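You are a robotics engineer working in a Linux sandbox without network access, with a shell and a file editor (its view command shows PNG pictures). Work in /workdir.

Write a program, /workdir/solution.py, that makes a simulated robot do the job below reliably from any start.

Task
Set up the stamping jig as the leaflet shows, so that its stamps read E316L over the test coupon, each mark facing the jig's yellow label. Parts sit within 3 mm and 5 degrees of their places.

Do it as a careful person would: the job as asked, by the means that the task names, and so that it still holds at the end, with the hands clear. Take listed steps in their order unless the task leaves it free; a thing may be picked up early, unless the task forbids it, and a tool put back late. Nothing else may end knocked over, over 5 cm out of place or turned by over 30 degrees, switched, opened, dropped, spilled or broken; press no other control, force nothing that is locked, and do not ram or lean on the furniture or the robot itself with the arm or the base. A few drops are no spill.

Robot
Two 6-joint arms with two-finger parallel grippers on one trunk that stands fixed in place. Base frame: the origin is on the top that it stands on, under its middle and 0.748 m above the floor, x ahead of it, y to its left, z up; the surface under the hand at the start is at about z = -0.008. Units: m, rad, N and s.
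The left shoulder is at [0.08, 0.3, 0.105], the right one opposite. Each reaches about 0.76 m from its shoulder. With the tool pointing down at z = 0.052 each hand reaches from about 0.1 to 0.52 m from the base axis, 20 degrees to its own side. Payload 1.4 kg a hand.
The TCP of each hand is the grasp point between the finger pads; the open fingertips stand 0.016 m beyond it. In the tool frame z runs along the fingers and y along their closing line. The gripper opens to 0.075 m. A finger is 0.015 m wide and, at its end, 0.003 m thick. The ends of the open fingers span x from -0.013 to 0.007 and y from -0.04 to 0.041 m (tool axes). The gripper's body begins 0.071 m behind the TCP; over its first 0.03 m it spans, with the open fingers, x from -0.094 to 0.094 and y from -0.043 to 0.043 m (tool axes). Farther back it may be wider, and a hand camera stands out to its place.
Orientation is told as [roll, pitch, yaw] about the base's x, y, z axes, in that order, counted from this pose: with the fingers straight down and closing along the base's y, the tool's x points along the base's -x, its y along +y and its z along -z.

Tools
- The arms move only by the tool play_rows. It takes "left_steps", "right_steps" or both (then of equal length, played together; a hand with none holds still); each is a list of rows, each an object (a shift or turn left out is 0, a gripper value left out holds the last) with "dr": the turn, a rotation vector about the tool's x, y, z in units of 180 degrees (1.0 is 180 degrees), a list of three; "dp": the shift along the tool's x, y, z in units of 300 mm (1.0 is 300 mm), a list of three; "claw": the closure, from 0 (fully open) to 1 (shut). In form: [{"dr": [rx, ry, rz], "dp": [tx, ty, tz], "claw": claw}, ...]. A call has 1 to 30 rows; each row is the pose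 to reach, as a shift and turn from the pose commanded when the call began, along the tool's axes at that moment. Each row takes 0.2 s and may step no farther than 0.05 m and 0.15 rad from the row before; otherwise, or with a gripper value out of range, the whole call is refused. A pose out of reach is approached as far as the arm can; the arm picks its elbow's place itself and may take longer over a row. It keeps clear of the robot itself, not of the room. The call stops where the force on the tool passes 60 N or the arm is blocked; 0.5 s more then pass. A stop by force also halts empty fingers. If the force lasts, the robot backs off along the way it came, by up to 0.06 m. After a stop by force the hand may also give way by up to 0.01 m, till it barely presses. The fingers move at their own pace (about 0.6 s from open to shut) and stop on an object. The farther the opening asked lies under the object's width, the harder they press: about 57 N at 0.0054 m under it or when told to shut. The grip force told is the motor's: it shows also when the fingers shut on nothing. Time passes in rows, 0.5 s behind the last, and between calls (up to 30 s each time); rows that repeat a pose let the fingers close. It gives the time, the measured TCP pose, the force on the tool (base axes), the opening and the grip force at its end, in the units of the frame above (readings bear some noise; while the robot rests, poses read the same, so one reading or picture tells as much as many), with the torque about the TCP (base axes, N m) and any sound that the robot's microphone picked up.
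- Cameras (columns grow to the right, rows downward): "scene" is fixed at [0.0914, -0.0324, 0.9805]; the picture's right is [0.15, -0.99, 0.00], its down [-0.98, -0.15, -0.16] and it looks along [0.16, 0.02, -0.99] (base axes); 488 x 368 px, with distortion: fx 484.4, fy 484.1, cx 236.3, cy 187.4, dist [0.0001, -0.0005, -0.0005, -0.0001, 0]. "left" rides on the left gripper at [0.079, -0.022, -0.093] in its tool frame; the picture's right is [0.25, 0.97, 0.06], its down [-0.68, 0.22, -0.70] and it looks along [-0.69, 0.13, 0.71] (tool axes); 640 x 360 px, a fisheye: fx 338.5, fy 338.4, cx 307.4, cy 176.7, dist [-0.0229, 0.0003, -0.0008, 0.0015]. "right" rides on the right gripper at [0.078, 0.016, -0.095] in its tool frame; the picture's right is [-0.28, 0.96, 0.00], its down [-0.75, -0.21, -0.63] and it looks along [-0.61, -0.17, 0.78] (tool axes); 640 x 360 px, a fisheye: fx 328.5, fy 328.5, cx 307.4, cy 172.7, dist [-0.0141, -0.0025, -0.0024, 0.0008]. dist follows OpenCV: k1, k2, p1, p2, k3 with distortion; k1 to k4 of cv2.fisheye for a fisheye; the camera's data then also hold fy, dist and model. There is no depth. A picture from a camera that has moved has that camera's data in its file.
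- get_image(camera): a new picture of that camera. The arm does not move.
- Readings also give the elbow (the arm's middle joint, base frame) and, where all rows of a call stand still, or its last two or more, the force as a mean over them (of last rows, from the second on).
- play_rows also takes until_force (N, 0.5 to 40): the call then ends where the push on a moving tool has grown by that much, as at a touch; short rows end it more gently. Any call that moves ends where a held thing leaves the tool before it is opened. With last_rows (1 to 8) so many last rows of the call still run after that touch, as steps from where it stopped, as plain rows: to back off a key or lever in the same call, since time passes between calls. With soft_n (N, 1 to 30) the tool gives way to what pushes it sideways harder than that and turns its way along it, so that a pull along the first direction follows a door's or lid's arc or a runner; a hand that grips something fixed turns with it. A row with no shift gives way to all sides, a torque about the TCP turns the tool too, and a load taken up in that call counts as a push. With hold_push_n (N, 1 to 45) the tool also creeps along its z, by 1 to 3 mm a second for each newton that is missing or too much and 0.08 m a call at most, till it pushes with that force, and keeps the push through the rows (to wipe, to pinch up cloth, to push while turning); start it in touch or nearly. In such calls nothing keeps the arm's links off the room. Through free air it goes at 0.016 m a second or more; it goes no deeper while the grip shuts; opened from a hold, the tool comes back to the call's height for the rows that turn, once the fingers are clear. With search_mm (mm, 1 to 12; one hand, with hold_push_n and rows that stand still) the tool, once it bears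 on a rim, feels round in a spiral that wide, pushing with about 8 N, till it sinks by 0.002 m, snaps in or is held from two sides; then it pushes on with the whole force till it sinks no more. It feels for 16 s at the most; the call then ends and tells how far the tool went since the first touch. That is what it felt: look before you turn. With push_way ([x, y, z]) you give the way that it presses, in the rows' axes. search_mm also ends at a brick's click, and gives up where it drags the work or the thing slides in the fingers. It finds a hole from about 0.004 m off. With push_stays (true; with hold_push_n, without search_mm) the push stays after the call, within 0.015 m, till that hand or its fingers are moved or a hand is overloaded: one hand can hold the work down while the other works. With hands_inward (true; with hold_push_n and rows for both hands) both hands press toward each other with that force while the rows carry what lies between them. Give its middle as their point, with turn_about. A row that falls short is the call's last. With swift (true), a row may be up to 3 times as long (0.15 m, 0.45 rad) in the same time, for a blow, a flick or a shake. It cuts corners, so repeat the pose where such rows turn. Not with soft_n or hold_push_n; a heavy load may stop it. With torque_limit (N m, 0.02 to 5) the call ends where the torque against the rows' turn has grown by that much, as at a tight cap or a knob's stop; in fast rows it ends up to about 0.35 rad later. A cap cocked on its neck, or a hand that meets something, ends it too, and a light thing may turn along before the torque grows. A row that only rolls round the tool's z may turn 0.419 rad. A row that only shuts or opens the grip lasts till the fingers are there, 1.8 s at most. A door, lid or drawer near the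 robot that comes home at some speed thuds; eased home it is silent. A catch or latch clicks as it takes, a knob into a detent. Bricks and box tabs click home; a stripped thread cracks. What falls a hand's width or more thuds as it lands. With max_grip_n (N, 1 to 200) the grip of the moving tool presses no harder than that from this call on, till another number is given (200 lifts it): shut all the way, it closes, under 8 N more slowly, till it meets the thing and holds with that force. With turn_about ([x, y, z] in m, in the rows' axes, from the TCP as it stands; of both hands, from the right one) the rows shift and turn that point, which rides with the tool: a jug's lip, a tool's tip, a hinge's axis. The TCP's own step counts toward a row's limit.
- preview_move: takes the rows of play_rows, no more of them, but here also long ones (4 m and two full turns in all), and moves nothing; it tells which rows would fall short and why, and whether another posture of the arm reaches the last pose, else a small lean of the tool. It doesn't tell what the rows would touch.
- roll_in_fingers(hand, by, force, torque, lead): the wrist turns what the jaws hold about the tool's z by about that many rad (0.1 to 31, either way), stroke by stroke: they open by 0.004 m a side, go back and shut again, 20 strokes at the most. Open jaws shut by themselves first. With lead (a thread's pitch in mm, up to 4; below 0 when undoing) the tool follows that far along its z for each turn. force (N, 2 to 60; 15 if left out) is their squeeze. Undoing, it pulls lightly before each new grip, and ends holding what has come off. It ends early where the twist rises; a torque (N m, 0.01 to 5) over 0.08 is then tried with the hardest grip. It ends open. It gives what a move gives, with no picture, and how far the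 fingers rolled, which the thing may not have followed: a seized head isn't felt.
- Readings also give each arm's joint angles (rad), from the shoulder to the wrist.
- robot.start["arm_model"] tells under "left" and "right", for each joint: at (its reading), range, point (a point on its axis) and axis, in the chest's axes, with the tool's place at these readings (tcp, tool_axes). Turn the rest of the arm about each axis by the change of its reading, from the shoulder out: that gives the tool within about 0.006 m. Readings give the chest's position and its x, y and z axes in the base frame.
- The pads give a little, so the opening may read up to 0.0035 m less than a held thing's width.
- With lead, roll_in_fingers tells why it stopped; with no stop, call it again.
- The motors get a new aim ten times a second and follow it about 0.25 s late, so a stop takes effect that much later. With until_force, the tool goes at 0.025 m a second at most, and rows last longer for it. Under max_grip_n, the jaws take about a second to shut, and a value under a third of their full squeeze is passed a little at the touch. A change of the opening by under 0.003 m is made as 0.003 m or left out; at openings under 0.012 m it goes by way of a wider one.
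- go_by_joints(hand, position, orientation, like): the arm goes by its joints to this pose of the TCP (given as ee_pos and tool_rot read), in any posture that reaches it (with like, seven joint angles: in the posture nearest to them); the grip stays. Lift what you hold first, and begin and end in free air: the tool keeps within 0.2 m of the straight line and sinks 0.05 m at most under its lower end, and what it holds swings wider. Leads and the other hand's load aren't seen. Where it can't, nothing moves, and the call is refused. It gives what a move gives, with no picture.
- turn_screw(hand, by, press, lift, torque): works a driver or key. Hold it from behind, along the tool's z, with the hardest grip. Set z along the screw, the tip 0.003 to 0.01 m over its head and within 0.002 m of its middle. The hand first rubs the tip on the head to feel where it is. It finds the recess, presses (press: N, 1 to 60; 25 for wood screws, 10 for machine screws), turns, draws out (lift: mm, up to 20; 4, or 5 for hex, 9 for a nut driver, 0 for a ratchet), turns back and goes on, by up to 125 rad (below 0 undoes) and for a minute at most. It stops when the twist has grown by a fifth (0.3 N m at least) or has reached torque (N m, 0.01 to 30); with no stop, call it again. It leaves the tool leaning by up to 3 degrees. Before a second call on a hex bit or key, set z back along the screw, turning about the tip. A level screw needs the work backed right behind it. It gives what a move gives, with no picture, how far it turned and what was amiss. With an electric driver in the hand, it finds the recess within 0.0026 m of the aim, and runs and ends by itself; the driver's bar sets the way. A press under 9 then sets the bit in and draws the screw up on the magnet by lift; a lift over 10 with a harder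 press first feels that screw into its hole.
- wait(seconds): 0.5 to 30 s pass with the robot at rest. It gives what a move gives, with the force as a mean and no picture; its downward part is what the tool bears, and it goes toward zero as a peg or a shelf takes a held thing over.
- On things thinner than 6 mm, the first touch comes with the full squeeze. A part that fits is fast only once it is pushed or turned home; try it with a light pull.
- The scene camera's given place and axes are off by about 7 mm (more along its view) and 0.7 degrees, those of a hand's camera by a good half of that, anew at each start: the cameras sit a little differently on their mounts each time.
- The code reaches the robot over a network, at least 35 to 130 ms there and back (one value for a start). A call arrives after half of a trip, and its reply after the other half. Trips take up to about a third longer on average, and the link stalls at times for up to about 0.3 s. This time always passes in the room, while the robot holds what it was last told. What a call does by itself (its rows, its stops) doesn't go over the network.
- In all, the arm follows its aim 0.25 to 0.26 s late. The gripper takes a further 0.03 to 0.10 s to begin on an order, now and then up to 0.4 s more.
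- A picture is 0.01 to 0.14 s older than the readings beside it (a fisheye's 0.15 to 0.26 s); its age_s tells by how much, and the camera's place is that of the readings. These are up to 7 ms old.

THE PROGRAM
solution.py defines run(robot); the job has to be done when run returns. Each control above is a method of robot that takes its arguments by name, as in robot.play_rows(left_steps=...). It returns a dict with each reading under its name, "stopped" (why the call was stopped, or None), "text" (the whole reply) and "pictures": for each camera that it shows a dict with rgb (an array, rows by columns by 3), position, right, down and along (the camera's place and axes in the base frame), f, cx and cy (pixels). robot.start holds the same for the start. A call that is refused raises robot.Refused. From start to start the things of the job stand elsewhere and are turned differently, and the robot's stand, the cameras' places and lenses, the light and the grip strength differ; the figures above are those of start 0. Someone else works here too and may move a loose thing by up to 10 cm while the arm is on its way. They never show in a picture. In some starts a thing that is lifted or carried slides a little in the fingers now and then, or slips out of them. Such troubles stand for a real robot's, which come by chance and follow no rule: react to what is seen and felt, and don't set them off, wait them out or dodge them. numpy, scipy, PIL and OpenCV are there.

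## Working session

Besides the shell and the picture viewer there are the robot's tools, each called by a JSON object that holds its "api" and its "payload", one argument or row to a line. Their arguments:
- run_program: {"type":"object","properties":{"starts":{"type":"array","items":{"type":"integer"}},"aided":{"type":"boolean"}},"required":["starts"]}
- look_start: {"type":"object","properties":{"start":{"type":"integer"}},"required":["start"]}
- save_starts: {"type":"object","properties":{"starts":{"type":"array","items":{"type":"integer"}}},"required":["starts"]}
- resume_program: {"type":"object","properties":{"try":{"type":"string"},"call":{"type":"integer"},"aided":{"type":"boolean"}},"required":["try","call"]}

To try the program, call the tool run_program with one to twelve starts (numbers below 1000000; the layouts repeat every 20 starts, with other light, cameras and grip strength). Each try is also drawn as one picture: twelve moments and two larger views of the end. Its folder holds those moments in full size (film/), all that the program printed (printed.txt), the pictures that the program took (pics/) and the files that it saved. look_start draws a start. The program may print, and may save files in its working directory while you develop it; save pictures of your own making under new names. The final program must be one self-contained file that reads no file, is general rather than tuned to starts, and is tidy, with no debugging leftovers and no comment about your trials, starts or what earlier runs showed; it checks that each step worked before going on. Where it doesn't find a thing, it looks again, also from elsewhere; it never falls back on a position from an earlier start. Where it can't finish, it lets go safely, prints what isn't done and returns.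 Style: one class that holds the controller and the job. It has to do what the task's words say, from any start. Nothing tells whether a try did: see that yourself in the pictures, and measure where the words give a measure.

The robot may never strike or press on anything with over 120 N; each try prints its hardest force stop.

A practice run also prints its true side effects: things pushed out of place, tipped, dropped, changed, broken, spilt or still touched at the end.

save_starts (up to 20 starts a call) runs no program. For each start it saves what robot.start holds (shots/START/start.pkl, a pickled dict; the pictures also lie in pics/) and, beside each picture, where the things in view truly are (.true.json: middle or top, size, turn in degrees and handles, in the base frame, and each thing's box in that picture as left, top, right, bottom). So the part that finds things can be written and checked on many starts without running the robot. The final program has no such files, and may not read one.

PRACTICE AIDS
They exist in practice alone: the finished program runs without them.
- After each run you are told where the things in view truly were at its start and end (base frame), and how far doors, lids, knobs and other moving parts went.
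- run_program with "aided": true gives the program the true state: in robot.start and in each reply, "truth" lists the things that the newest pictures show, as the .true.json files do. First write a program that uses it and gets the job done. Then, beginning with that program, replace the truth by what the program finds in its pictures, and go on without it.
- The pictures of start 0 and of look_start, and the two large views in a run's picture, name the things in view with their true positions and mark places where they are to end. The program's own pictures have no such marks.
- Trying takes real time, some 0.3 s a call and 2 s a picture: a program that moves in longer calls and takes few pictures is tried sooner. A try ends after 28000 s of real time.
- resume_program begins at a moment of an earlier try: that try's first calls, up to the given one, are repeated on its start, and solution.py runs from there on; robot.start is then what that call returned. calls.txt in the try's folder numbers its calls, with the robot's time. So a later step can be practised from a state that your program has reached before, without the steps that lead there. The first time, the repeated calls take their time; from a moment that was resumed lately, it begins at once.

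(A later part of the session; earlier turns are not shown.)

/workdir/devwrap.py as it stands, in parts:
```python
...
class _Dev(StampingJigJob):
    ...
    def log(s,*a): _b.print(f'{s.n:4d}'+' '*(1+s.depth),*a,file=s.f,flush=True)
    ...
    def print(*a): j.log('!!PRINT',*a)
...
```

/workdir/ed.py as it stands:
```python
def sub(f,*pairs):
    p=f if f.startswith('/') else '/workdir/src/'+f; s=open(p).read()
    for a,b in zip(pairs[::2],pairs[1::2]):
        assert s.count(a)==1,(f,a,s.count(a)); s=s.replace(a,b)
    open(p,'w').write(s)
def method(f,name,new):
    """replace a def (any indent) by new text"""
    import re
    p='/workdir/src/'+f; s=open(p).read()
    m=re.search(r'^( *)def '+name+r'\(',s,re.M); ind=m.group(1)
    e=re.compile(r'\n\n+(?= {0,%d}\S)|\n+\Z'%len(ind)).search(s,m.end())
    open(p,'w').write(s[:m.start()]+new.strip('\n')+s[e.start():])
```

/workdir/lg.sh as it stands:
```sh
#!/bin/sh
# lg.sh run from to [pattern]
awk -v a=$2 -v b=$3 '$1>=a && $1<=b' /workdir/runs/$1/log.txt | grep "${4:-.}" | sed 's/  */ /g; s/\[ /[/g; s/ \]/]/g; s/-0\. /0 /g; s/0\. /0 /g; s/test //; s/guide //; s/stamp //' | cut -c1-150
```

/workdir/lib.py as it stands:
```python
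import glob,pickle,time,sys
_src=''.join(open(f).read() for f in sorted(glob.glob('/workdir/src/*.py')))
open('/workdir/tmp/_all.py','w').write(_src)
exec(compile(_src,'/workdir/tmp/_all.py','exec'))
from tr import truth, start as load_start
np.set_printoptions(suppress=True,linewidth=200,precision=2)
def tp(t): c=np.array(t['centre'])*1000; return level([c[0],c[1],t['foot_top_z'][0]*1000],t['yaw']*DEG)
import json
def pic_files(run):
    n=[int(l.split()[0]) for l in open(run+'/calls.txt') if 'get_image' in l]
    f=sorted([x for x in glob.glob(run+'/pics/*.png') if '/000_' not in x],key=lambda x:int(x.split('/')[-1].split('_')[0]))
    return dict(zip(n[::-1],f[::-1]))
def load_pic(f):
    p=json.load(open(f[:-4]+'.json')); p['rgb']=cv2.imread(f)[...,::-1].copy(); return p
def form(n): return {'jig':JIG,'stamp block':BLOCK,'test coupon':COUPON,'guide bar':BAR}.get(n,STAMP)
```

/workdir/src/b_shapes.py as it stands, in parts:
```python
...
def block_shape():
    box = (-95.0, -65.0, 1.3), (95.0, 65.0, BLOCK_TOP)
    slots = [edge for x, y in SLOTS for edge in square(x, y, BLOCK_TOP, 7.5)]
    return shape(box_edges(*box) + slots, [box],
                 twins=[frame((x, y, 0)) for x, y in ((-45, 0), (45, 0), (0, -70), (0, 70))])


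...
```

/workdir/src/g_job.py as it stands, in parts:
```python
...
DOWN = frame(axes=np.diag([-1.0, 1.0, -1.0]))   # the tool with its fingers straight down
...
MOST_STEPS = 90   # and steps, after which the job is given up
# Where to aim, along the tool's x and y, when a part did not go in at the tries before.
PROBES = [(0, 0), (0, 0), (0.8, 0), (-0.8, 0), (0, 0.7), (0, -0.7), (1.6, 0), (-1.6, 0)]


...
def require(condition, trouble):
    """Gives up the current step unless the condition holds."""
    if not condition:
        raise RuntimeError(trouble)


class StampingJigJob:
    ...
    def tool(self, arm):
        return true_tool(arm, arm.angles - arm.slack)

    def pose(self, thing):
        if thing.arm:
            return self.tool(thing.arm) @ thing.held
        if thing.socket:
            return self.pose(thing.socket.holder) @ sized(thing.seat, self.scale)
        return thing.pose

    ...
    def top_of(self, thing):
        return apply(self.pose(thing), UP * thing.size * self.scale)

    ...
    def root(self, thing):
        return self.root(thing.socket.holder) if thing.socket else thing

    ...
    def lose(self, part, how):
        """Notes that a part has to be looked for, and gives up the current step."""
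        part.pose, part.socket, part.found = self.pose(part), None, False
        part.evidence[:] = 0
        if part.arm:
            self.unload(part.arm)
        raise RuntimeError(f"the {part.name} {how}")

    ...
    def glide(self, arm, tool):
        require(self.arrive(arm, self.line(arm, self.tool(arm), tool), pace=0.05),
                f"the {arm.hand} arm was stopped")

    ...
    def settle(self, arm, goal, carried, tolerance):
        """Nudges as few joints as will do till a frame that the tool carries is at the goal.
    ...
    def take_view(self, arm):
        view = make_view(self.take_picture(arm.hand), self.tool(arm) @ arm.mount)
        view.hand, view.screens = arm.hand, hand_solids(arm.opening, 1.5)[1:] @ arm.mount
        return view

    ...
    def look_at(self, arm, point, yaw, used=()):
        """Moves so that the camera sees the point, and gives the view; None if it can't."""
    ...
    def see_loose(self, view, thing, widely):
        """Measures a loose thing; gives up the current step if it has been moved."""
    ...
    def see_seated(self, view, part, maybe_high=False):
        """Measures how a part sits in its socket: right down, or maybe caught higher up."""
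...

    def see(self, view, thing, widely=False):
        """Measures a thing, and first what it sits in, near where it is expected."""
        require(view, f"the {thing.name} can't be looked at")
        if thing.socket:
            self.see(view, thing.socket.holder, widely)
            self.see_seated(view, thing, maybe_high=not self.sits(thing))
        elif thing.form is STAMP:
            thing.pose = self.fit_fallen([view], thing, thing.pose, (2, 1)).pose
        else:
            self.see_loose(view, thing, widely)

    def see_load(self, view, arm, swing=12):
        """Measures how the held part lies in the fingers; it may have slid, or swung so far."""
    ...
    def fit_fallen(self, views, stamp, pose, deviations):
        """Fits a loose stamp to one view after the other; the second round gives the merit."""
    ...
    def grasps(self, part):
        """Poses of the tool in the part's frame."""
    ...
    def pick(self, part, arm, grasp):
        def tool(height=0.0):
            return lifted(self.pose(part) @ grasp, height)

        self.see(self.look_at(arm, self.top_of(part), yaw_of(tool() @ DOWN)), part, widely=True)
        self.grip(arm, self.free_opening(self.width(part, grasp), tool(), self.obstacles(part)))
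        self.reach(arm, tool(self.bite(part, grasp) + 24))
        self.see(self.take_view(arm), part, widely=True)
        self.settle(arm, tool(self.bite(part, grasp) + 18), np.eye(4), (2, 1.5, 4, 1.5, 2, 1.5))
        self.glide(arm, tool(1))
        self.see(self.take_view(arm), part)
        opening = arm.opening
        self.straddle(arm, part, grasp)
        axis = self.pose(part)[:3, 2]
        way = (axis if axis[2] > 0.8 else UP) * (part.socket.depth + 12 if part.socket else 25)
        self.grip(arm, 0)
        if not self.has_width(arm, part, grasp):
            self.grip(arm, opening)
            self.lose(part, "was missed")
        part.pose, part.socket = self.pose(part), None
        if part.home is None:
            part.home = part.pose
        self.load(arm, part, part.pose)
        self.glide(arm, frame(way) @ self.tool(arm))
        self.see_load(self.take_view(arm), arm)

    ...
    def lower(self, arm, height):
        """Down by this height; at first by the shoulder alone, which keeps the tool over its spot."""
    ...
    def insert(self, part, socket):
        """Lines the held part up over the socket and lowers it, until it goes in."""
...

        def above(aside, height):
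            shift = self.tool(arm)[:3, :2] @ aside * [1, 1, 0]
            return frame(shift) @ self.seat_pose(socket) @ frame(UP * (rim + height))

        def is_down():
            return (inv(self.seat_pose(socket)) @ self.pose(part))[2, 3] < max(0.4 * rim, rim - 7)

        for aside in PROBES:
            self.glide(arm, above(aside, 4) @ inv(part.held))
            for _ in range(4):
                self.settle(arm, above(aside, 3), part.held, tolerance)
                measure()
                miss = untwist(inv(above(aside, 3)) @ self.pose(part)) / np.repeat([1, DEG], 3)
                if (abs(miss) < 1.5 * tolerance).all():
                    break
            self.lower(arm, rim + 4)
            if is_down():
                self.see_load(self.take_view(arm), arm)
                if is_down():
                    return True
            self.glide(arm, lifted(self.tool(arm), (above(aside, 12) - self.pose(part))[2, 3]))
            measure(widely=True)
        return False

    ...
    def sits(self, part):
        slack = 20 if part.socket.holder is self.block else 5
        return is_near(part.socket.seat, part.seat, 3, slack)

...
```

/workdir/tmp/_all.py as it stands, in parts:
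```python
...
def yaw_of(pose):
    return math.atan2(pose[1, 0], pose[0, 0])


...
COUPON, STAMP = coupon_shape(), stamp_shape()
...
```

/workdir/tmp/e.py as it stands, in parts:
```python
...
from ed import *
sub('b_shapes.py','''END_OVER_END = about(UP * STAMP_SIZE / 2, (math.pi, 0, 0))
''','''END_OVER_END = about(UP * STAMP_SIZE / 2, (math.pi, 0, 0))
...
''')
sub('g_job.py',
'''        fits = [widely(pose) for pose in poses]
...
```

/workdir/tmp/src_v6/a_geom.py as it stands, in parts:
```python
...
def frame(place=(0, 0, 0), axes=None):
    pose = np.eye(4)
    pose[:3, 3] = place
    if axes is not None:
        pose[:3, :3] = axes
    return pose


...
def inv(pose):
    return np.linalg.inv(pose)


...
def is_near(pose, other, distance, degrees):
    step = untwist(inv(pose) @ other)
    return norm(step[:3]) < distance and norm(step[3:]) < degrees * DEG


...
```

```bash
cd /workdir; ./lg.sh 024_start33 380 1060 'plan ' | sed "s/'//g; s/,//g; s/plan //; s/) .*//" | tr '\n' '|'; echo; ./lg.sh 024_start33 492 508; ./lg.sh 024_start33 60 235 'LOWER\|PUT\|calib\|PRINT'
```

```text
 381 1 (right 3.8 hole 2 0 tilt -20 k 0| 398 1 (right 5.6 slot 2 3 tilt -19 k 0| 419 1 (left 3.9 hole 2 1 tilt 15 k 1| 436 1 (right 4.0 hole 2 1 tilt -20 k -1| 450 1 (right 5.3 slot 2 0 tilt -18 k -1| 461 1 (right 5.3 slot 4 0 tilt -18 k -1| 471 1 (right 5.3 slot 5 0 tilt -18 k -1| 491 1 (right 4.0 hole 2 1 tilt -20 k -1| 505 1 (right 5.6 slot 5 0 tilt -19 k -1| 527 1 (right 4.0 hole 2 1 tilt -20 k -1| 541 1 (right 5.5 slot 5 0 tilt -19 k -1| 567 1 (right 4.0 hole 2 1 tilt -20 k -1| 581 1 (right 5.6 slot 5 0 tilt -20 k -1| 601 1 (right 3.9 hole 2 1 tilt -20 k -1| 611 1 (right 5.4 hole 2 1 tilt -20 k -1| 625 1 (right 5.8 slot 5 1 tilt -20 k -1| 660 1 (right 4.2 hole 2 0 tilt -20 k 0| 675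 1 (right 5.7 slot 5 0 tilt -19 k 0| 697 1 (right 4.1 hole 2 0 tilt -20 k 0| 713 1 (right 5.9 slot 5 0 tilt -20 k 0| 733 1 (right 4.2 hole 2 0 tilt -20 k 0| 748 1 (right 5.5 slot 5 0 tilt -17 k 0| 772 1 (right 4.2 hole 2 0 tilt -20 k 0| 782 1 (right 5.6 hole 2 0 tilt -20 k 0| 792 1 (right 10.1 hole 2 0 tilt 15 k -1| 807 1 (right 5.9 hole 2 0 tilt 16 k -1| 828 3 (right 7.7 hole 1 0 tilt -25 k 0| 844 3 (right 7.4 hole 0 0 tilt -22 k 0| 855 3 (right 9.0 hole 0 0 tilt -22 k 0| 873 3 (left 2.4 hole 1 0 tilt 5 k 2| 910 3 (left 3.8 hole 1 0 tilt 5 k 2| 928 3 (left 1.1 hole 1 0 tilt 6 k -2| 939 3 (left 2.6 hole 1 0 tilt 6 k -2| 951 3 (left 6.3 hole 0 2 tilt 6 k -2| 969 3 (left 3.7 hole 1 2 tilt -10 k 0|1017 3 (left 5.5 hole 1 2 tilt -10 k 0|1030 3 (left 10.9 hole 1 2 tilt 0 k 2|1044 3 (left 5.6 hole 1 2 tilt 0 k 2|
 492 PICK 1
 495 see block 0.47 0.47 [0.6 -0.4 -2.3 0.1 -0.1 0.5]
 495 seat 1 0.36 [0 0.1 0.1 -0.2 0.1 0.3] 
 498 see block 0.46 0.46 [-1. 0.2 3.3 -0.2 0.1 -0.4]
 498 seat 1 0.37 [0.1 -0.1 0.3 -0.7 0.1 0.9] 
 498 settle None 0 [-1.2 -0.2 -3.1 -0.1 0.5 0.6] -> [-1.2 -0.2 -3.1 -0.1 0.5 0.6] droop [-1. 3. -5. 0 -1. -4.] [4. 9. 7. 4. 7. 7.]
 500 see block 0.41 [0.6 0.9 0.4 0 -0.1 -0.2]
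 500 seat 1 0.42 [-0.1 0.1 0.5 -0.9 0.2 -0.7] 
 502 settle None 2 [-2.9 -1.2 -0.7 -0.7 0.1 -1.8] -> [-1.2 0.6 0 -0.4 0.5 0.1] droop [0 2. -3. 1. -1. -0.] [5. 9. 7. 5. 7. 7.]
 505 other hand (0.42, array([-0.1, 3.5, -0.3, 4.7, -0.2, 0.1]), array([9.1, 23.]))
 505 load [0.37, 0.42] [0.2 -0.2 -0.3 0.2 0 -0.1] foot [0.2 -0.4 -0.3] open 12.2
 505 plan 1 ('right', 5.6, 'slot 5', 0, 'tilt', -19, 'k', -1) 1.1
 506 PUT 1 slot 5
 76 !!PRINT Trying again: the coupon is not where it was.
 100 PUT coupon pocket
 128 LOWER BLOCKED coupon [0.1 0.3 13.6 1.2 0.8 -0.] -> [5.6 -0.6 7. 0.8 -1. -0.1] F 4.4
 133 LOWER BLOCKED coupon [0.1 -0.1 14.1 0.1 -0.2 0.2] -> [2. 0.2 6.8 0.2 -1. 0.1] F 1.8
 144 LOWER BLOCKED coupon [0.8 0 13.3 0.1 -0.7 0.1] -> [4.7 -0.8 6.6 -0.2 -2.2 0.] F 2.8
 152 LOWER BLOCKED coupon [-0.4 0.6 13.6 0.5 -0.7 0.3] -> [3.6 0.2 6.2 0.1 -2. 0.3] F 3.3
 158 LOWER BLOCKED coupon [0.6 -1.1 14.1 0.4 -0.7 0.3] -> [4.2 -0.1 6.8 0.6 -1.9 0.3] F 3.9
 164 LOWER BLOCKED coupon [0 0.2 14.2 0.1 0 0.1] -> [4.8 0.1 6.2 -0.1 -1.6 0.1] F 2.5
 177 LOWER BLOCKED coupon [1.9 0 13.7 0.4 -0.3 0.2] -> [5.6 -0.3 7.2 0.3 -1.4 0.2] F 3.4
 184 LOWER in coupon [-1. 0.6 13.9 0.1 -0.1 -0.] -> [-0.9 -0.2 3.1 -0.2 -0.2 -0.] F 1.3
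 206 PUT bar pins
 227 LOWER in bar [-0.4 -0.4 31.7 -0.6 0.2 0.1] -> [-0.9 1.3 1. -0.1 0.3 0.1] F -3.2
```

```bash
cd /workdir; python3 - <<'E'
import glob,re,numpy as np,collections
np.set_printoptions(precision=1,suppress=True,linewidth=200)
H=collections.defaultdict(collections.Counter)
for f in sorted(glob.glob('runs/02*/log.txt')):
    seq=[]
    for l in open(f):
        if ' PUT ' in l: 
            if len(seq)>2: print(f[5:-8],'FAILED',k,len(seq))
            seq=[]
        if 'LOWER' in l:
            a,b=[np.array(x.split(),float) for x in re.findall(r'\[(.*?)\]',l)]; k='coupon' if 'coupon' in l else 'bar' if 'bar' in l else 'stamp'
            if 'BLOCKED' in l: seq.append((a,b))
            else:
                H[k][len(seq)]+=1
                if len(seq)>=2:
                    d=np.mean([y-x for x,y in seq],0); print(f[5:-8],l.split()[0],k,len(seq),'drift',d[:2],'tilt',d[3:5],'from',np.mean([x for x,y in seq],0)[:2],'ok',a[:2],(b-a)[:2])
                seq=[]
print({k:sorted(v.items()) for k,v in H.items()})
E
cat tplan.py | head -30
```

```text
020_start14 163 coupon 6 drift [-2.8  1. ] tilt [0.4 1. ] from [ 0.1 -0. ] ok [ 1.6 -0.2] [-0.8  0.4]
020_start15 119 coupon 2 drift [-0.5  0.1] tilt [0.1 0.5] from [-0.2 -0.2] ok [ 0.8 -0.1] [-1.4  0.1]
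020_start15 449 stamp 2 drift [ 0.2 -0.6] tilt [-1.8 -0.5] from [ 0.3 -0.1] ok [-0.6  1.7] [0.8 0.9]
020_start19 165 coupon 3 drift [-1.1 -0.1] tilt [-0.3  0.1] from [-0.4 -0.2] ok [0.7 0.5] [-0.4  0.4]
021_start6 158 coupon 2 drift [-0.7  0.5] tilt [0.6 0.3] from [0.  0.3] ok [ 1.1 -0.3] [-0.4  1. ]
023_start23 327 stamp 6 drift [-2.2  0.9] tilt [0.8 1.9] from [-0.2  0.1] ok [2.5 0. ] [ 1.9 -0.9]
024_start29 136 coupon 3 drift [-0.2  0.2] tilt [0.3 0.4] from [ 0.4 -0. ] ok [-0.2 -0.3] [ 0.1 -0.1]
024_start33 184 coupon 7 drift [ 3.9 -0.2] tilt [-0.2 -1.3] from [ 0.4 -0. ] ok [-1.   0.6] [ 0.1 -0.8]
{'coupon': [(0, 22), (1, 6), (2, 2), (3, 2), (6, 1), (7, 1)], 'bar': [(0, 31)], 'stamp': [(0, 185), (1, 2), (2, 1), (6, 1)]}
from lib import *
COL=dict(zip('red blue yellow green white orange pink purple'.split(),range(8)))
def setup(s):
    st=load_start(s); T=truth(s); st.setdefault('stopped',None); j=StampingJigJob(Record(start=st)); j.has_free_way=lambda *a:True
    for a in j.arms: a.mount=inv(read_tool(a,a.angles))@told_camera(a.lens)
    j.scale=T['test coupon']['size'][0]/.110
    for th,n in((j.jig,'stamping jig base'),(j.block,'stamp block'),(j.coupon,'test coupon'),(j.bar,'guide bar')): th.pose=tp(T[n]); th.found=True
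    j.table=j.jig.pose[2,3]; rng=np.random.default_rng(s)
    for stp,m in zip(j.stamps,rng.permutation(8)): stp.evidence[m,rng.integers(4)]=1
    j.identify_stamps(); return j
if __name__=='__main__':
  for s in map(int,sys.argv[1:]):
    try: j=setup(s)
    except KeyError as e: print(s,'no truth',e); continue
    out=[]; t=time.time()
    for parts in ([j.coupon],[j.bar],[x for x in j.stamps if x.goal]):
        for _ in range(14):
            w=[p for p in parts if not j.is_in_place(p)]
            if not w: break
            p=min(w,key=j.turn_in_row); m=j.plan(p)
            if not m: out.append('FAIL '+p.name); break
            side=(level((0,0,0),m.quarter*QUARTER)@m.grasp)[0,0]; hid=''
            if m.socket.holder is j.bar:
                i=int(m.socket.name[-1])+int(np.sign(side)); hid='*' if abs(side)>.5 and any(x.socket and x.socket.name==f'hole {i}' for x in j.stamps) else ''
            out.append(f"{p.name[-1]}{m.arm.hand[0]}{'' if m.socket is p.goal else '>'+m.socket.name[0]+m.socket.name[-1]}:{j.bite(p,m.grasp):.0f}{"y" if abs(side)>.5 else "x"}{math.asin(m.grasp[2,0])/DEG:.0f}{hid}")
            p.socket,p.seat=m.socket,m.socket.seat; p.evidence=np.roll(p.evidence,m.quarter,1)
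    print(s,*out,round(time.time()-t))
```

```bash
cd /workdir; python3 - <<'E'
from ed import *
sub('g_job.py','''# Where to aim, along the tool's x and y, when a part did not go in at the tries before.
PROBES = [(0, 0), (0, 0), (0.8, 0), (-0.8, 0), (0, 0.7), (0, -0.7), (1.6, 0), (-1.6, 0)]
''','''# How far to aim against a part's drift, along the tool's x and y, at each try to put it in.
PROBES = np.array([(0, 0), (0.6, 0), (1.2, 0.3), (0, 0.7), (2, 0), (-0.8, 0), (0, -0.7), (0, 1.4),
                   (-1.6, 0)])
''','''        for aside in PROBES:
            self.glide(''','''        drift = np.zeros(2)
        for probe in PROBES:
            aside = -np.sign(drift) * probe
            self.glide(''','''            self.lower(arm, rim + 4)
            if is_down():''','''            before = self.pose(part)
            self.lower(arm, rim + 4)
            drift += (self.pose(part) - before)[:2, 3] @ self.tool(arm)[:2, :2]
            if is_down():''','''        if part.arm:
            holds = [Record(cost=0, arm=part.arm, grasp=inv(part.held))]
''','''        if part.arm:   # a hold that is nearly the one that was planned counts as that one
            holds = [Record(cost=0, arm=part.arm, grasp=grasp)
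                     for grasp in (inv(part.held), *self.grasps(part))
                     if is_near(grasp, inv(part.held), 3.5, 4)]
''')
sub('b_shapes.py','''                 twins=[frame((x, y, 0)) for x, y in ((-45, 0), (45, 0), (0, -70), (0, 70))])''',
'''                 twins=[frame((side * x, side * y, 0))
                        for x, y in ((45, 0), (90, 0), (0, 70)) for side in (-1, 1)])''')
E
./build.sh; grep -n "def is_near" -A6 src/a_geom.py; ./lg.sh 024_start26 385 400 | cut -c1-100 | head -8;  ./lg.sh 024_start29 224 267 recog | cut -c1-130; ./lg.sh 024_start33 66 100 | cut -c1-130 | head
```

```text
88:def is_near(pose, other, distance, degrees):
89-    step = untwist(inv(pose) @ other)
90-    return norm(step[:3]) < distance and norm(step[3:]) < degrees * DEG
91-
92-
93-def project(picture, points):
94-    """Pixels of points that are given in the camera's frame."""
 385 !!MOVED block 86 -1
 385 PICK 3
 389 see block 0.2 0.24 [1.6 9.1 1. -0.5 -0.2 2.2]
 389 ?seat 3 0.03 [-0.4 0.2 0 0 0.1 -2.1] 
 393 see block 0.31 0.32 [-4.2 2.3 0.1 0.1 0.3 -1.]
 393 ?seat 3 0.03 [-0.4 0.2 0 0 0.1 -2.1] 
 397 settle None 4 [-12.8 -7.2 -7. 2.2 -3.3 -0.7] -> [-2.1 -1.6 3.6 1. 0.1 -0.4] droop [-1. 9. -19. 
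 399 see block 0.31 [2.3 -0.8 0.5 0 0.2 0.4]
 227 recognise jig [0.23, 0.17, 0.23] None
 230 recognise jig [0.19] None
 237 recognise jig [0.23, 0.17, 0.11, 0.22] None
 240 recognise jig [0.17] None
 245 recognise jig [None, 0.14, 0.13, 0.1] None
 248 recognise jig [None, 0.04, 0.1, 0.15, 0.15] None
 253 recognise jig [0.18, 0.28, 0.31] None
 256 recognise jig [0.15, 0.23, 0.14, 0.21] None
 260 recognise jig [0.33, 0.32] [303.6 18.9 -7.4 2. -1.4 -13.1]
 263 recognise jig [0.35, 0.09, 0.39] [298.6 18.8 -8.2 1.6 -1.8 168.4]
 266 recognise jig [0.41, 0.1, 0.15, 0.14, 0.35] [299.2 18.9 -5.8 0.6 -1.2 168.1]
 68 recognise coupon [0.65, 0.09, 0.1] [230.5 262.9 14.3 1.3 -0.6 100.4]
 71 recognise coupon [0.63, 0.64, 0.26, 0.16, 0.17] [235.3 261. 15.9 -0.4 -1.6 100.5]
 71 plan coupon ('left', 6.1, 'pocket', 2, 'tilt', 0, 'k', 2) 0.0
 72 !!MOVED coupon 31 -11
 72 PICK coupon
 76 !!see coupon 0.02 0.64 [-27.1 15.9 -2.2 1.1 -0.5 10.8]
 76 !!PRINT Trying again: the coupon is not where it was.
 76 LOCATE coupon
 80 recognise coupon [0.65, 0.64, 0.04, 0.23, 0.22] [235.1 260.7 16. -0.6 -1.4 100.5]
 83 recognise coupon [0.64, 0.64, 0.14, 0.19, 0.23] [233.7 261.2 15.3 -0.3 -0.9 100.4]
```

```bash
cd /workdir; python3 - <<'E'
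import glob,re,collections
C=collections.Counter()
for f in sorted(glob.glob('runs/02*/log.txt')):
    cur=None
    for l in open(f):
        w=l.split()
        if len(w)>3 and w[1]=='PICK' and w[2]=='stamp': cur=w[3]; seq=''
        elif cur and len(w)>3 and w[1] in('seat','?seat') and w[3]==cur:
            seq+='+' if w[1]=='seat' else '-'
            if len(seq)==2:
                C[seq]+=1; cur=None
                if seq=='--': print(f,w[0])
print(C)
E
python3 - <<'E'
import sys; sys.path.insert(0,'/workdir')
import os; os.chdir('/workdir')
from ed import *
method('g_job.py','see','''    def see(self, view, thing, widely=False):
        """Measures a thing, and first what it sits in; False if it does not show in there."""
        require(view, f"the {thing.name} can't be looked at")
        if thing.socket:
            self.see(view, thing.socket.holder, widely)
            return bool(self.see_seated(view, thing, maybe_high=not self.sits(thing)))
        if thing.form is STAMP:
            thing.pose = self.fit_fallen([view], thing, thing.pose, (2, 1)).pose
        else:
            self.see_loose(view, thing, widely)
        return True
''')
sub('g_job.py','''        self.see(self.look_at(arm, self.top_of(part), yaw_of(tool() @ DOWN)), part, widely=True)
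''','''        view = self.look_at(arm, self.top_of(part), yaw_of(tool() @ DOWN))
        shown = self.see(view, part, widely=True)
''','''        self.see(self.take_view(arm), part, widely=True)
        self.settle(''','''        if not (self.see(self.take_view(arm), part, widely=True) or shown):
            self.root(part).found = False
            self.lose(part, "does not show in its place")
        self.settle(''')
E
./build.sh
```

```text
runs/024_start26/log.txt 393
Counter({'++': 219, '-+': 1, '--': 1})
```

{"api": "run_program", "payload": {
  "starts": [40,41,42,43,44,45,46,47,48,49]
}}

```text
start 40: the program ran to its end; ended at 758 s after 381 calls; force stops 0; side effects: none; picture: runs/025_start40/film.png
truly, at the start (base frame, m): stamping jig base middle [0.247, 0.008, 0.023], turned -7.0 degrees; test coupon middle [0.223, 0.258, 0.014], turned 99.0 degrees; guide bar middle [0.314, 0.25, 0.021], turned -85.0 degrees; green stamp middle [0.277, -0.173, 0.034], turned 81.0 degrees; white stamp middle [0.27, -0.215, 0.034], turned 81.0 degrees; blue stamp middle [0.337, -0.226, 0.034], turned 81.0 degrees; yellow stamp middle [0.291, -0.087, 0.034], turned 81.0 degrees; red stamp middle [0.351, -0.141, 0.034], turned 81.0 degrees; pink stamp middle [0.344, -0.184, 0.034], turned -99.0 degrees; turntable base middle [0.45, 0.416, 0.039], turned -112.0 degrees; guide board middle [0.274, 0.234, 0.001], turned -90.0 degrees; stamp block middle [0.314, -0.157, 0.006], turned -99.0 degrees; purple stamp middle [0.284, -0.13, 0.034], turned -99.0 degrees; orange stamp middle [0.358, -0.098, 0.034], turned -99.0 degrees; leaflet middle [0.557, 0.108, 0.125], turned -82.0 degrees; blanket middle [0.227, 0.623, 0.014], its own corners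 [[0.146, 0.607, -0.005], [0.258, 0.561, -0.007], [0.326, 0.544, -0.007], [0.267, 0.719, -0.007]], 18% lying open
truly, at the end (base frame, m): stamping jig base middle [0.247, 0.008, 0.023], turned -7.0 degrees; test coupon middle [0.247, 0.008, 0.024], turned 173.0 degrees; guide bar middle [0.247, 0.008, 0.039], turned -6.0 degrees; green stamp middle [0.265, 0.006, 0.067], turned -7.0 degrees; white stamp middle [0.285, 0.003, 0.067], turned -6.0 degrees; blue stamp middle [0.228, 0.01, 0.067], turned -6.0 degrees; yellow stamp middle [0.247, 0.008, 0.067], turned -7.0 degrees; red stamp middle [0.208, 0.012, 0.067], turned -6.0 degrees; guide board middle [0.274, 0.234, 0.001], turned -90.0 degrees; blanket middle [0.227, 0.623, 0.014], its own corners [[0.146, 0.607, -0.005], [0.258, 0.561, -0.007], [0.326, 0.544, -0.007], [0.267, 0.719, -0.007]], 18% lying open; turntable base middle [0.45, 0.416, 0.039], turned -112.0 degrees; pink stamp middle [0.344, -0.184, 0.034], turned -99.0 degrees; stamp block middle [0.314, -0.157, 0.006], turned -99.0 degrees; purple stamp middle [0.284, -0.13, 0.034], turned -99.0 degrees; orange stamp middle [0.358, -0.098, 0.034], turned -99.0 degrees; leaflet middle [0.557, 0.108, 0.125], turned -82.0 degrees

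start 41: the program ran to its end; ended at 734 s after 356 calls; force stops 0; side effects: none; picture: runs/025_start41/film.png
truly, at the start (base frame, m): stamping jig base middle [0.21, 0.011, 0.033], turned -20.0 degrees; test coupon middle [0.226, 0.181, 0.024], turned 87.0 degrees; guide bar middle [0.28, 0.193, 0.029], turned -82.0 degrees; green stamp middle [0.216, -0.236, 0.045], turned 82.0 degrees; white stamp middle [0.28, -0.292, 0.045], turned -98.0 degrees; blue stamp middle [0.209, -0.282, 0.045], turned 82.0 degrees; yellow stamp middle [0.294, -0.201, 0.045], turned 82.0 degrees; red stamp middle [0.229, -0.144, 0.045], turned -11.0 degrees; pink stamp middle [0.287, -0.246, 0.045], turned -98.0 degrees; turntable base middle [0.482, 0.388, 0.047], turned -66.0 degrees; orange stamp middle [0.3, -0.155, 0.045], turned -98.0 degrees; leaflet middle [0.503, -0.139, 0.132], turned -82.0 degrees; stamp block middle [0.255, -0.218, 0.015], turned -98.0 degrees; guide board middle [0.266, 0.179, 0.009], turned -93.0 degrees; purple stamp middle [0.222, -0.19, 0.045], turned -98.0 degrees; blanket middle [0.296, 0.581, 0.021], its own corners [[0.213, 0.58, 0.003], [0.316, 0.515, 0.0], [0.38, 0.487, 0.0], [0.352, 0.669, 0.0]], 18% lying open
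truly, at the end (base frame, m): stamping jig base middle [0.21, 0.011, 0.033], turned -20.0 degrees; test coupon middle [0.21, 0.01, 0.034], turned 160.0 degrees; guide bar middle [0.21, 0.011, 0.05], turned -20.0 degrees; green stamp middle [0.229, 0.004, 0.08], turned -20.0 degrees; white stamp middle [0.248, -0.003, 0.08], turned -20.0 degrees; blue stamp middle [0.19, 0.018, 0.08], turned -21.0 degrees; yellow stamp middle [0.21, 0.011, 0.08], turned -19.0 degrees; red stamp middle [0.171, 0.025, 0.08], turned -21.0 degrees; pink stamp middle [0.287, -0.246, 0.045], turned -98.0 degrees; stamp block middle [0.255, -0.218, 0.015], turned -98.0 degrees; purple stamp middle [0.222, -0.19, 0.045], turned -98.0 degrees; blanket middle [0.296, 0.581, 0.021], its own corners [[0.213, 0.58, 0.003], [0.316, 0.515, 0.0], [0.38, 0.487, 0.0], [0.352, 0.669, 0.0]], 18% lying open; orange stamp middle [0.3, -0.155, 0.045], turned -98.0 degrees; guide board middle [0.266, 0.179, 0.009], turned -93.0 degrees; turntable base middle [0.482, 0.388, 0.047], turned -66.0 degrees; leaflet middle [0.503, -0.139, 0.132], turned -82.0 degrees

start 42: the program ran to its end; ended at 785 s after 387 calls; force stops 0; side effects: none; picture: runs/025_start42/film.png
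truly, at the start (base frame, m): stamping jig base middle [0.258, 0.056, 0.026], turned 97.0 degrees; test coupon middle [0.28, 0.265, 0.019], turned 90.0 degrees; guide bar middle [0.358, 0.247, 0.024], turned 94.0 degrees; green stamp middle [0.35, -0.128, 0.038], turned 84.0 degrees; white stamp middle [0.286, -0.078, 0.038], turned 84.0 degrees; blue stamp middle [0.342, -0.216, 0.038], turned 84.0 degrees; yellow stamp middle [0.278, -0.165, 0.038], turned 81.0 degrees; red stamp middle [0.273, -0.209, 0.038], turned 178.0 degrees; guide board middle [0.306, 0.264, 0.004], turned -96.0 degrees; pink stamp middle [0.346, -0.172, 0.038], turned -96.0 degrees; stamp block middle [0.314, -0.147, 0.009], turned -96.0 degrees; turntable base middle [0.502, 0.444, 0.038], turned -132.0 degrees; purple stamp middle [0.282, -0.121, 0.038], turned -96.0 degrees; orange stamp middle [0.354, -0.084, 0.038], turned -96.0 degrees; leaflet middle [0.556, 0.012, 0.127], turned -103.0 degrees; blanket middle [0.328, 0.668, 0.016], its own corners [[0.246, 0.664, -0.002], [0.351, 0.603, -0.005], [0.416, 0.576, -0.005], [0.381, 0.758, -0.005]], 18% lying open
truly, at the end (base frame, m): stamping jig base middle [0.258, 0.056, 0.026], turned 97.0 degrees; test coupon middle [0.259, 0.056, 0.027], turned 97.0 degrees; guide bar middle [0.259, 0.056, 0.042], turned 97.0 degrees; green stamp middle [0.256, 0.076, 0.071], turned 97.0 degrees; white stamp middle [0.254, 0.096, 0.071], turned 98.0 degrees; blue stamp middle [0.261, 0.037, 0.071], turned 97.0 degrees; yellow stamp middle [0.259, 0.056, 0.071], turned 97.0 degrees; red stamp middle [0.263, 0.018, 0.071], turned 98.0 degrees; guide board middle [0.306, 0.264, 0.004], turned -96.0 degrees; pink stamp middle [0.346, -0.172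, 0.038], turned -96.0 degrees; stamp block middle [0.314, -0.147, 0.009], turned -96.0 degrees; purple stamp middle [0.282, -0.121, 0.038], turned -96.0 degrees; blanket middle [0.328, 0.668, 0.016], its own corners [[0.246, 0.664, -0.002], [0.351, 0.603, -0.005], [0.416, 0.576, -0.005], [0.381, 0.758, -0.005]], 18% lying open; turntable base middle [0.502, 0.444, 0.038], turned -132.0 degrees; orange stamp middle [0.354, -0.084, 0.038], turned -96.0 degrees

start 43: the program ran to its end; ended at 899 s after 421 calls; force stops 0; side effects: none; picture: runs/025_start43/film.png
truly, at the start (base frame, m): stamping jig base middle [0.336, 0.101, 0.031], turned -104.0 degrees; test coupon middle [0.255, 0.346, 0.024], turned 83.0 degrees; guide bar middle [0.317, 0.332, 0.029], turned -81.0 degrees; green stamp middle [0.231, -0.028, 0.043], turned 82.0 degrees; white stamp middle [0.218, -0.121, 0.043], turned -5.0 degrees; blue stamp middle [0.211, -0.167, 0.043], turned 172.0 degrees; yellow stamp middle [0.296, -0.084, 0.043], turned 82.0 degrees; red stamp middle [0.283, -0.177, 0.043], turned 83.0 degrees; guide board middle [0.282, 0.334, 0.008], turned -107.0 degrees; pink stamp middle [0.29, -0.131, 0.043], turned -98.0 degrees; turntable base middle [0.507, 0.461, 0.045], turned -145.0 degrees; stamp block middle [0.257, -0.102, 0.013], turned -98.0 degrees; leaflet middle [0.577, 0.091, 0.13], turned -92.0 degrees; orange stamp middle [0.303, -0.038, 0.043], turned -98.0 degrees; purple stamp middle [0.224, -0.074, 0.043], turned -98.0 degrees; blanket middle [0.388, 0.709, 0.019], its own corners [[0.306, 0.716, 0.0], [0.401, 0.642, -0.002], [0.463, 0.607, -0.002], [0.452, 0.791, -0.002]], 18% lying open
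truly, at the end (base frame, m): stamping jig base middle [0.336, 0.101, 0.031], turned -104.0 degrees; test coupon middle [0.336, 0.101, 0.031], turned -104.0 degrees; guide bar middle [0.336, 0.101, 0.048], turned -104.0 degrees; green stamp middle [0.332, 0.081, 0.078], turned -104.0 degrees; white stamp middle [0.327, 0.06, 0.078], turned -104.0 degrees; blue stamp middle [0.342, 0.121, 0.078], turned -104.0 degrees; yellow stamp middle [0.336, 0.1, 0.078], turned -104.0 degrees; red stamp middle [0.346, 0.141, 0.078], turned -104.0 degrees; guide board middle [0.282, 0.334, 0.008], turned -107.0 degrees; pink stamp middle [0.29, -0.131, 0.043], turned -98.0 degrees; stamp block middle [0.257, -0.102, 0.013], turned -98.0 degrees; turntable base middle [0.507, 0.461, 0.045], turned -145.0 degrees; purple stamp middle [0.224, -0.074, 0.043], turned -98.0 degrees; blanket middle [0.388, 0.709, 0.019], its own corners [[0.306, 0.716, 0.0], [0.401, 0.642, -0.002], [0.463, 0.607, -0.002], [0.452, 0.791, -0.002]], 18% lying open; orange stamp middle [0.302, -0.038, 0.043], turned -98.0 degrees

start 44: the program ran to its end; ended at 708 s after 350 calls; force stops 0; side effects: none; picture: runs/025_start44/film.png
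truly, at the start (base frame, m): stamping jig base middle [0.295, -0.013, 0.024], turned 4.0 degrees; test coupon middle [0.258, 0.242, 0.019], turned 100.0 degrees; guide bar middle [0.328, 0.244, 0.024], turned -75.0 degrees; green stamp middle [0.304, -0.258, 0.035], turned 101.0 degrees; white stamp middle [0.37, -0.245, 0.035], turned -167.0 degrees; blue stamp middle [0.279, -0.131, 0.035], turned 101.0 degrees; yellow stamp middle [0.296, -0.216, 0.035], turned 101.0 degrees; red stamp middle [0.353, -0.161, 0.035], turned 101.0 degrees; pink stamp middle [0.361, -0.203, 0.035], turned -79.0 degrees; guide board middle [0.295, 0.247, 0.004], turned -82.0 degrees; stamp block middle [0.324, -0.188, 0.008], turned -79.0 degrees; purple stamp middle [0.287, -0.174, 0.035], turned -79.0 degrees; orange stamp middle [0.345, -0.118, 0.035], turned -79.0 degrees; turntable base middle [0.497, 0.478, 0.036], turned -44.0 degrees; leaflet middle [0.61, -0.033, 0.126], turned -82.0 degrees; blanket middle [0.286, 0.633, 0.015], its own corners [[0.205, 0.622, -0.004], [0.314, 0.57, -0.006], [0.381, 0.549, -0.006], [0.332, 0.727, -0.006]], 18% lying open
truly, at the end (base frame, m): stamping jig base middle [0.295, -0.013, 0.024], turned 4.0 degrees; test coupon middle [0.295, -0.013, 0.025], turned -176.0 degrees; guide bar middle [0.295, -0.013, 0.04], turned 4.0 degrees; green stamp middle [0.314, -0.011, 0.068], turned 4.0 degrees; white stamp middle [0.333, -0.01, 0.068], turned 4.0 degrees; blue stamp middle [0.276, -0.014, 0.068], turned 4.0 degrees; yellow stamp middle [0.295, -0.012, 0.068], turned 4.0 degrees; red stamp middle [0.257, -0.015, 0.068], turned 4.0 degrees; guide board middle [0.295, 0.247, 0.004], turned -82.0 degrees; purple stamp middle [0.287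, -0.174, 0.035], turned -79.0 degrees; pink stamp middle [0.361, -0.203, 0.035], turned -79.0 degrees; stamp block middle [0.324, -0.188, 0.008], turned -79.0 degrees; blanket middle [0.286, 0.633, 0.015], its own corners [[0.205, 0.622, -0.004], [0.314, 0.57, -0.006], [0.381, 0.549, -0.006], [0.332, 0.727, -0.006]], 18% lying open; orange stamp middle [0.345, -0.118, 0.035], turned -79.0 degrees; turntable base middle [0.497, 0.478, 0.036], turned -44.0 degrees

start 45: the program ran to its end; ended at 730 s after 374 calls; force stops 0; side effects: none; picture: runs/025_start45/film.png
truly, at the start (base frame, m): stamping jig base middle [0.203, 0.07, 0.034], turned 9.0 degrees; test coupon middle [0.19, 0.285, 0.025], turned 106.0 degrees; guide bar middle [0.291, 0.279, 0.026], turned -52.0 degrees; green stamp middle [0.263, -0.09, 0.046], turned 99.0 degrees; white stamp middle [0.36, -0.22, 0.046], turned 99.0 degrees; blue stamp middle [0.344, -0.125, 0.046], turned 99.0 degrees; yellow stamp middle [0.278, -0.185, 0.046], turned 99.0 degrees; red stamp middle [0.286, -0.232, 0.046], turned 99.0 degrees; pink stamp middle [0.352, -0.173, 0.046], turned -81.0 degrees; stamp block middle [0.311, -0.155, 0.016], turned -81.0 degrees; turntable base middle [0.381, 0.457, 0.045], turned -100.0 degrees; guide board middle [0.23, 0.283, 0.009], turned -92.0 degrees; purple stamp middle [0.271, -0.138, 0.046], turned -81.0 degrees; orange stamp middle [0.336, -0.078, 0.046], turned -81.0 degrees; leaflet middle [0.557, 0.089, 0.132], turned -85.0 degrees; blanket middle [0.2, 0.663, 0.021], its own corners [[0.119, 0.646, 0.003], [0.233, 0.602, 0.0], [0.301, 0.587, 0.001], [0.238, 0.76, 0.0]], 18% lying open
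truly, at the end (base frame, m): stamping jig base middle [0.203, 0.07, 0.034], turned 9.0 degrees; test coupon middle [0.203, 0.07, 0.035], turned -172.0 degrees; guide bar middle [0.203, 0.071, 0.052], turned 9.0 degrees; green stamp middle [0.225, 0.074, 0.083], turned 8.0 degrees; white stamp middle [0.245, 0.077, 0.083], turned 8.0 degrees; blue stamp middle [0.182, 0.068, 0.083], turned 9.0 degrees; yellow stamp middle [0.203, 0.071, 0.083], turned 9.0 degrees; red stamp middle [0.161, 0.065, 0.083], turned 9.0 degrees; guide board middle [0.23, 0.283, 0.009], turned -92.0 degrees; turntable base middle [0.381, 0.457, 0.045], turned -100.0 degrees; pink stamp middle [0.352, -0.173, 0.046], turned -81.0 degrees; purple stamp middle [0.27, -0.138, 0.046], turned -81.0 degrees; stamp block middle [0.311, -0.155, 0.016], turned -81.0 degrees; blanket middle [0.2, 0.663, 0.021], its own corners [[0.119, 0.646, 0.003], [0.233, 0.602, 0.0], [0.301, 0.587, 0.001], [0.238, 0.76, 0.0]], 18% lying open; orange stamp middle [0.336, -0.078, 0.046], turned -81.0 degrees

start 46: the program ran to its end; ended at 716 s after 353 calls; force stops 0; side effects: none; picture: runs/025_start46/film.png
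truly, at the start (base frame, m): stamping jig base middle [0.279, 0.168, 0.028], turned -131.0 degrees; test coupon middle [0.416, 0.361, 0.023], turned -134.0 degrees; guide bar middle [0.452, 0.319, 0.028], turned 42.0 degrees; green stamp middle [0.235, 0.018, 0.039], turned -125.0 degrees; white stamp middle [0.18, -0.046, 0.039], turned 50.0 degrees; blue stamp middle [0.153, -0.078, 0.039], turned -44.0 degrees; yellow stamp middle [0.257, -0.056, 0.039], turned 50.0 degrees; red stamp middle [0.203, -0.121, 0.039], turned 50.0 degrees; guide board middle [0.445, 0.333, 0.008], turned -134.0 degrees; pink stamp middle [0.23, -0.088, 0.039], turned -130.0 degrees; orange stamp middle [0.285, -0.024, 0.039], turned -130.0 degrees; stamp block middle [0.219, -0.051, 0.012], turned -130.0 degrees; leaflet middle [0.558, -0.003, 0.13], turned -126.0 degrees; purple stamp middle [0.208, -0.014, 0.039], turned -130.0 degrees; turntable base middle [0.72, 0.441, 0.041], turned -87.0 degrees; blanket middle [0.632, 0.653, 0.019], its own corners [[0.558, 0.69, 0.001], [0.619, 0.585, -0.001], [0.663, 0.53, -0.001], [0.722, 0.705, -0.001]], 18% lying open
truly, at the end (base frame, m): stamping jig base middle [0.279, 0.168, 0.028], turned -131.0 degrees; test coupon middle [0.279, 0.168, 0.029], turned -131.0 degrees; guide bar middle [0.279, 0.168, 0.043], turned 49.0 degrees; green stamp middle [0.267, 0.154, 0.071], turned -131.0 degrees; white stamp middle [0.254, 0.14, 0.071], turned -131.0 degrees; blue stamp middle [0.291, 0.182, 0.071], turned -132.0 degrees; yellow stamp middle [0.279, 0.167, 0.071], turned -131.0 degrees; red stamp middle [0.304, 0.196, 0.071], turned -131.0 degrees; guide board middle [0.445, 0.333, 0.008], turned -134.0 degrees; pink stamp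 middle [0.23, -0.088, 0.039], turned -130.0 degrees; stamp block middle [0.219, -0.051, 0.012], turned -130.0 degrees; orange stamp middle [0.285, -0.024, 0.039], turned -130.0 degrees; purple stamp middle [0.208, -0.014, 0.039], turned -130.0 degrees

start 47: the program ran to its end; ended at 755 s after 352 calls; force stops 0; side effects: none; picture: runs/025_start47/film.png
truly, at the start (base frame, m): stamping jig base middle [0.285, 0.02, 0.027], turned 5.0 degrees; test coupon middle [0.248, 0.185, 0.02], turned -96.0 degrees; guide bar middle [0.328, 0.187, 0.026], turned 90.0 degrees; green stamp middle [0.222, -0.234, 0.037], turned 89.0 degrees; white stamp middle [0.225, -0.151, 0.037], turned 84.0 degrees; blue stamp middle [0.286, -0.278, 0.037], turned 89.0 degrees; yellow stamp middle [0.288, -0.194, 0.037], turned 89.0 degrees; red stamp middle [0.221, -0.276, 0.037], turned 89.0 degrees; pink stamp middle [0.287, -0.236, 0.037], turned -91.0 degrees; turntable base middle [0.396, 0.386, 0.041], turned -115.0 degrees; stamp block middle [0.255, -0.214, 0.01], turned -91.0 degrees; purple stamp middle [0.223, -0.192, 0.037], turned -91.0 degrees; orange stamp middle [0.29, -0.152, 0.037], turned -91.0 degrees; guide board middle [0.279, 0.204, 0.007], turned -94.0 degrees; leaflet middle [0.505, -0.062, 0.129], turned -100.0 degrees; blanket middle [0.298, 0.602, 0.018], its own corners [[0.216, 0.6, 0.0], [0.318, 0.536, -0.003], [0.382, 0.507, -0.003], [0.354, 0.689, -0.003]], 18% lying open
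truly, at the end (base frame, m): stamping jig base middle [0.285, 0.02, 0.027], turned 5.0 degrees; test coupon middle [0.284, 0.02, 0.027], turned 5.0 degrees; guide bar middle [0.285, 0.02, 0.042], turned -175.0 degrees; green stamp middle [0.303, 0.021, 0.069], turned 5.0 degrees; white stamp middle [0.322, 0.023, 0.069], turned 5.0 degrees; blue stamp middle [0.267, 0.018, 0.069], turned 5.0 degrees; yellow stamp middle [0.285, 0.02, 0.069], turned 5.0 degrees; red stamp middle [0.248, 0.016, 0.069], turned 5.0 degrees; pink stamp middle [0.287, -0.236, 0.037], turned -92.0 degrees; turntable base middle [0.396, 0.386, 0.041], turned -115.0 degrees; stamp block middle [0.255, -0.214, 0.01], turned -92.0 degrees; purple stamp middle [0.223, -0.192, 0.037], turned -92.0 degrees; guide board middle [0.279, 0.204, 0.007], turned -94.0 degrees; blanket middle [0.298, 0.602, 0.018], its own corners [[0.216, 0.6, 0.0], [0.318, 0.536, -0.003], [0.382, 0.507, -0.003], [0.354, 0.689, -0.003]], 18% lying open; orange stamp middle [0.29, -0.152, 0.037], turned -92.0 degrees; leaflet middle [0.505, -0.062, 0.129], turned -100.0 degrees

start 48: the program ran to its end; ended at 730 s after 375 calls; force stops 0; side effects: none; picture: runs/025_start48/film.png
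truly, at the start (base frame, m): stamping jig base middle [0.342, -0.034, 0.021], turned 177.0 degrees; test coupon middle [0.302, 0.157, 0.016], turned 82.0 degrees; guide bar middle [0.389, 0.155, 0.021], turned -103.0 degrees; green stamp middle [0.24, -0.233, 0.031], turned 75.0 degrees; white stamp middle [0.229, -0.273, 0.031], turned 75.0 degrees; blue stamp middle [0.262, -0.152, 0.031], turned 75.0 degrees; yellow stamp middle [0.313, -0.209, 0.031], turned 75.0 degrees; red stamp middle [0.292, -0.29, 0.031], turned 75.0 degrees; pink stamp middle [0.302, -0.249, 0.031], turned -105.0 degrees; turntable base middle [0.505, 0.314, 0.036], turned -98.0 degrees; orange stamp middle [0.324, -0.169, 0.031], turned -105.0 degrees; stamp block middle [0.277, -0.221, 0.005], turned -105.0 degrees; guide board middle [0.34, 0.152, 0.001], turned -98.0 degrees; purple stamp middle [0.251, -0.193, 0.031], turned -105.0 degrees; leaflet middle [0.567, -0.15, 0.123], turned -105.0 degrees; blanket middle [0.445, 0.556, 0.012], its own corners [[0.364, 0.568, -0.006], [0.455, 0.488, -0.008], [0.514, 0.449, -0.008], [0.514, 0.634, -0.008]], 18% lying open
truly, at the end (base frame, m): stamping jig base middle [0.342, -0.034, 0.021], turned 177.0 degrees; test coupon middle [0.342, -0.034, 0.021], turned 177.0 degrees; guide bar middle [0.342, -0.034, 0.036], turned -3.0 degrees; green stamp middle [0.323, -0.033, 0.063], turned 177.0 degrees; white stamp middle [0.305, -0.032, 0.063], turned 177.0 degrees; blue stamp middle [0.36, -0.036, 0.063], turned 177.0 degrees; yellow stamp middle [0.342, -0.034, 0.063], turned 177.0 degrees; red stamp middle [0.379, -0.036, 0.063], turned 177.0 degrees; pink stamp middle [0.302, -0.249, 0.031], turned -105.0 degrees; stamp block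 middle [0.276, -0.221, 0.005], turned -105.0 degrees; purple stamp middle [0.251, -0.193, 0.031], turned -105.0 degrees; orange stamp middle [0.324, -0.169, 0.031], turned -105.0 degrees; blanket middle [0.445, 0.556, 0.012], its own corners [[0.364, 0.568, -0.006], [0.455, 0.488, -0.008], [0.514, 0.449, -0.008], [0.514, 0.634, -0.008]], 18% lying open; guide board middle [0.34, 0.152, 0.001], turned -98.0 degrees; turntable base middle [0.505, 0.314, 0.036], turned -98.0 degrees; leaflet middle [0.567, -0.15, 0.123], turned -105.0 degrees

start 49: the program ran to its end; ended at 817 s after 417 calls; force stops 0; side effects: none; picture: runs/025_start49/film.png
truly, at the start (base frame, m): stamping jig base middle [0.295, 0.017, 0.025], turned 169.0 degrees; test coupon middle [0.212, 0.181, 0.019], turned 80.0 degrees; guide bar middle [0.279, 0.155, 0.023], turned 83.0 degrees; green stamp middle [0.335, -0.157, 0.036], turned 83.0 degrees; white stamp middle [0.274, -0.106, 0.036], turned -100.0 degrees; blue stamp middle [0.257, -0.234, 0.036], turned 83.0 degrees; yellow stamp middle [0.263, -0.191, 0.036], turned 79.0 degrees; red stamp middle [0.324, -0.243, 0.036], turned -11.0 degrees; pink stamp middle [0.329, -0.2, 0.036], turned -97.0 degrees; stamp block middle [0.299, -0.174, 0.009], turned -97.0 degrees; orange stamp middle [0.34, -0.114, 0.036], turned -97.0 degrees; purple stamp middle [0.268, -0.149, 0.036], turned -97.0 degrees; turntable base middle [0.491, 0.458, 0.039], turned -61.0 degrees; guide board middle [0.251, 0.174, 0.004], turned -100.0 degrees; leaflet middle [0.566, 0.048, 0.127], turned -84.0 degrees; blanket middle [0.282, 0.638, 0.016], its own corners [[0.2, 0.63, -0.003], [0.307, 0.573, -0.005], [0.373, 0.549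, -0.005], [0.332, 0.729, -0.005]], 18% lying open
truly, at the end (base frame, m): stamping jig base middle [0.295, 0.018, 0.025], turned 169.0 degrees; test coupon middle [0.295, 0.018, 0.026], turned 168.0 degrees; guide bar middle [0.295, 0.017, 0.041], turned 169.0 degrees; green stamp middle [0.277, 0.021, 0.069], turned 168.0 degrees; white stamp middle [0.258, 0.025, 0.069], turned 169.0 degrees; blue stamp middle [0.315, 0.014, 0.069], turned 168.0 degrees; yellow stamp middle [0.296, 0.017, 0.069], turned 169.0 degrees; red stamp middle [0.333, 0.01, 0.069], turned 168.0 degrees; pink stamp middle [0.329, -0.2, 0.036], turned -97.0 degrees; guide board middle [0.251, 0.174, 0.004], turned -100.0 degrees; stamp block middle [0.299, -0.174, 0.009], turned -97.0 degrees; purple stamp middle [0.268, -0.149, 0.036], turned -97.0 degrees; blanket middle [0.282, 0.638, 0.016], its own corners [[0.2, 0.63, -0.003], [0.307, 0.573, -0.005], [0.373, 0.549, -0.005], [0.332, 0.729, -0.005]], 18% lying open; turntable base middle [0.491, 0.458, 0.039], turned -61.0 degrees; orange stamp middle [0.34, -0.114, 0.036], turned -97.0 degrees
```

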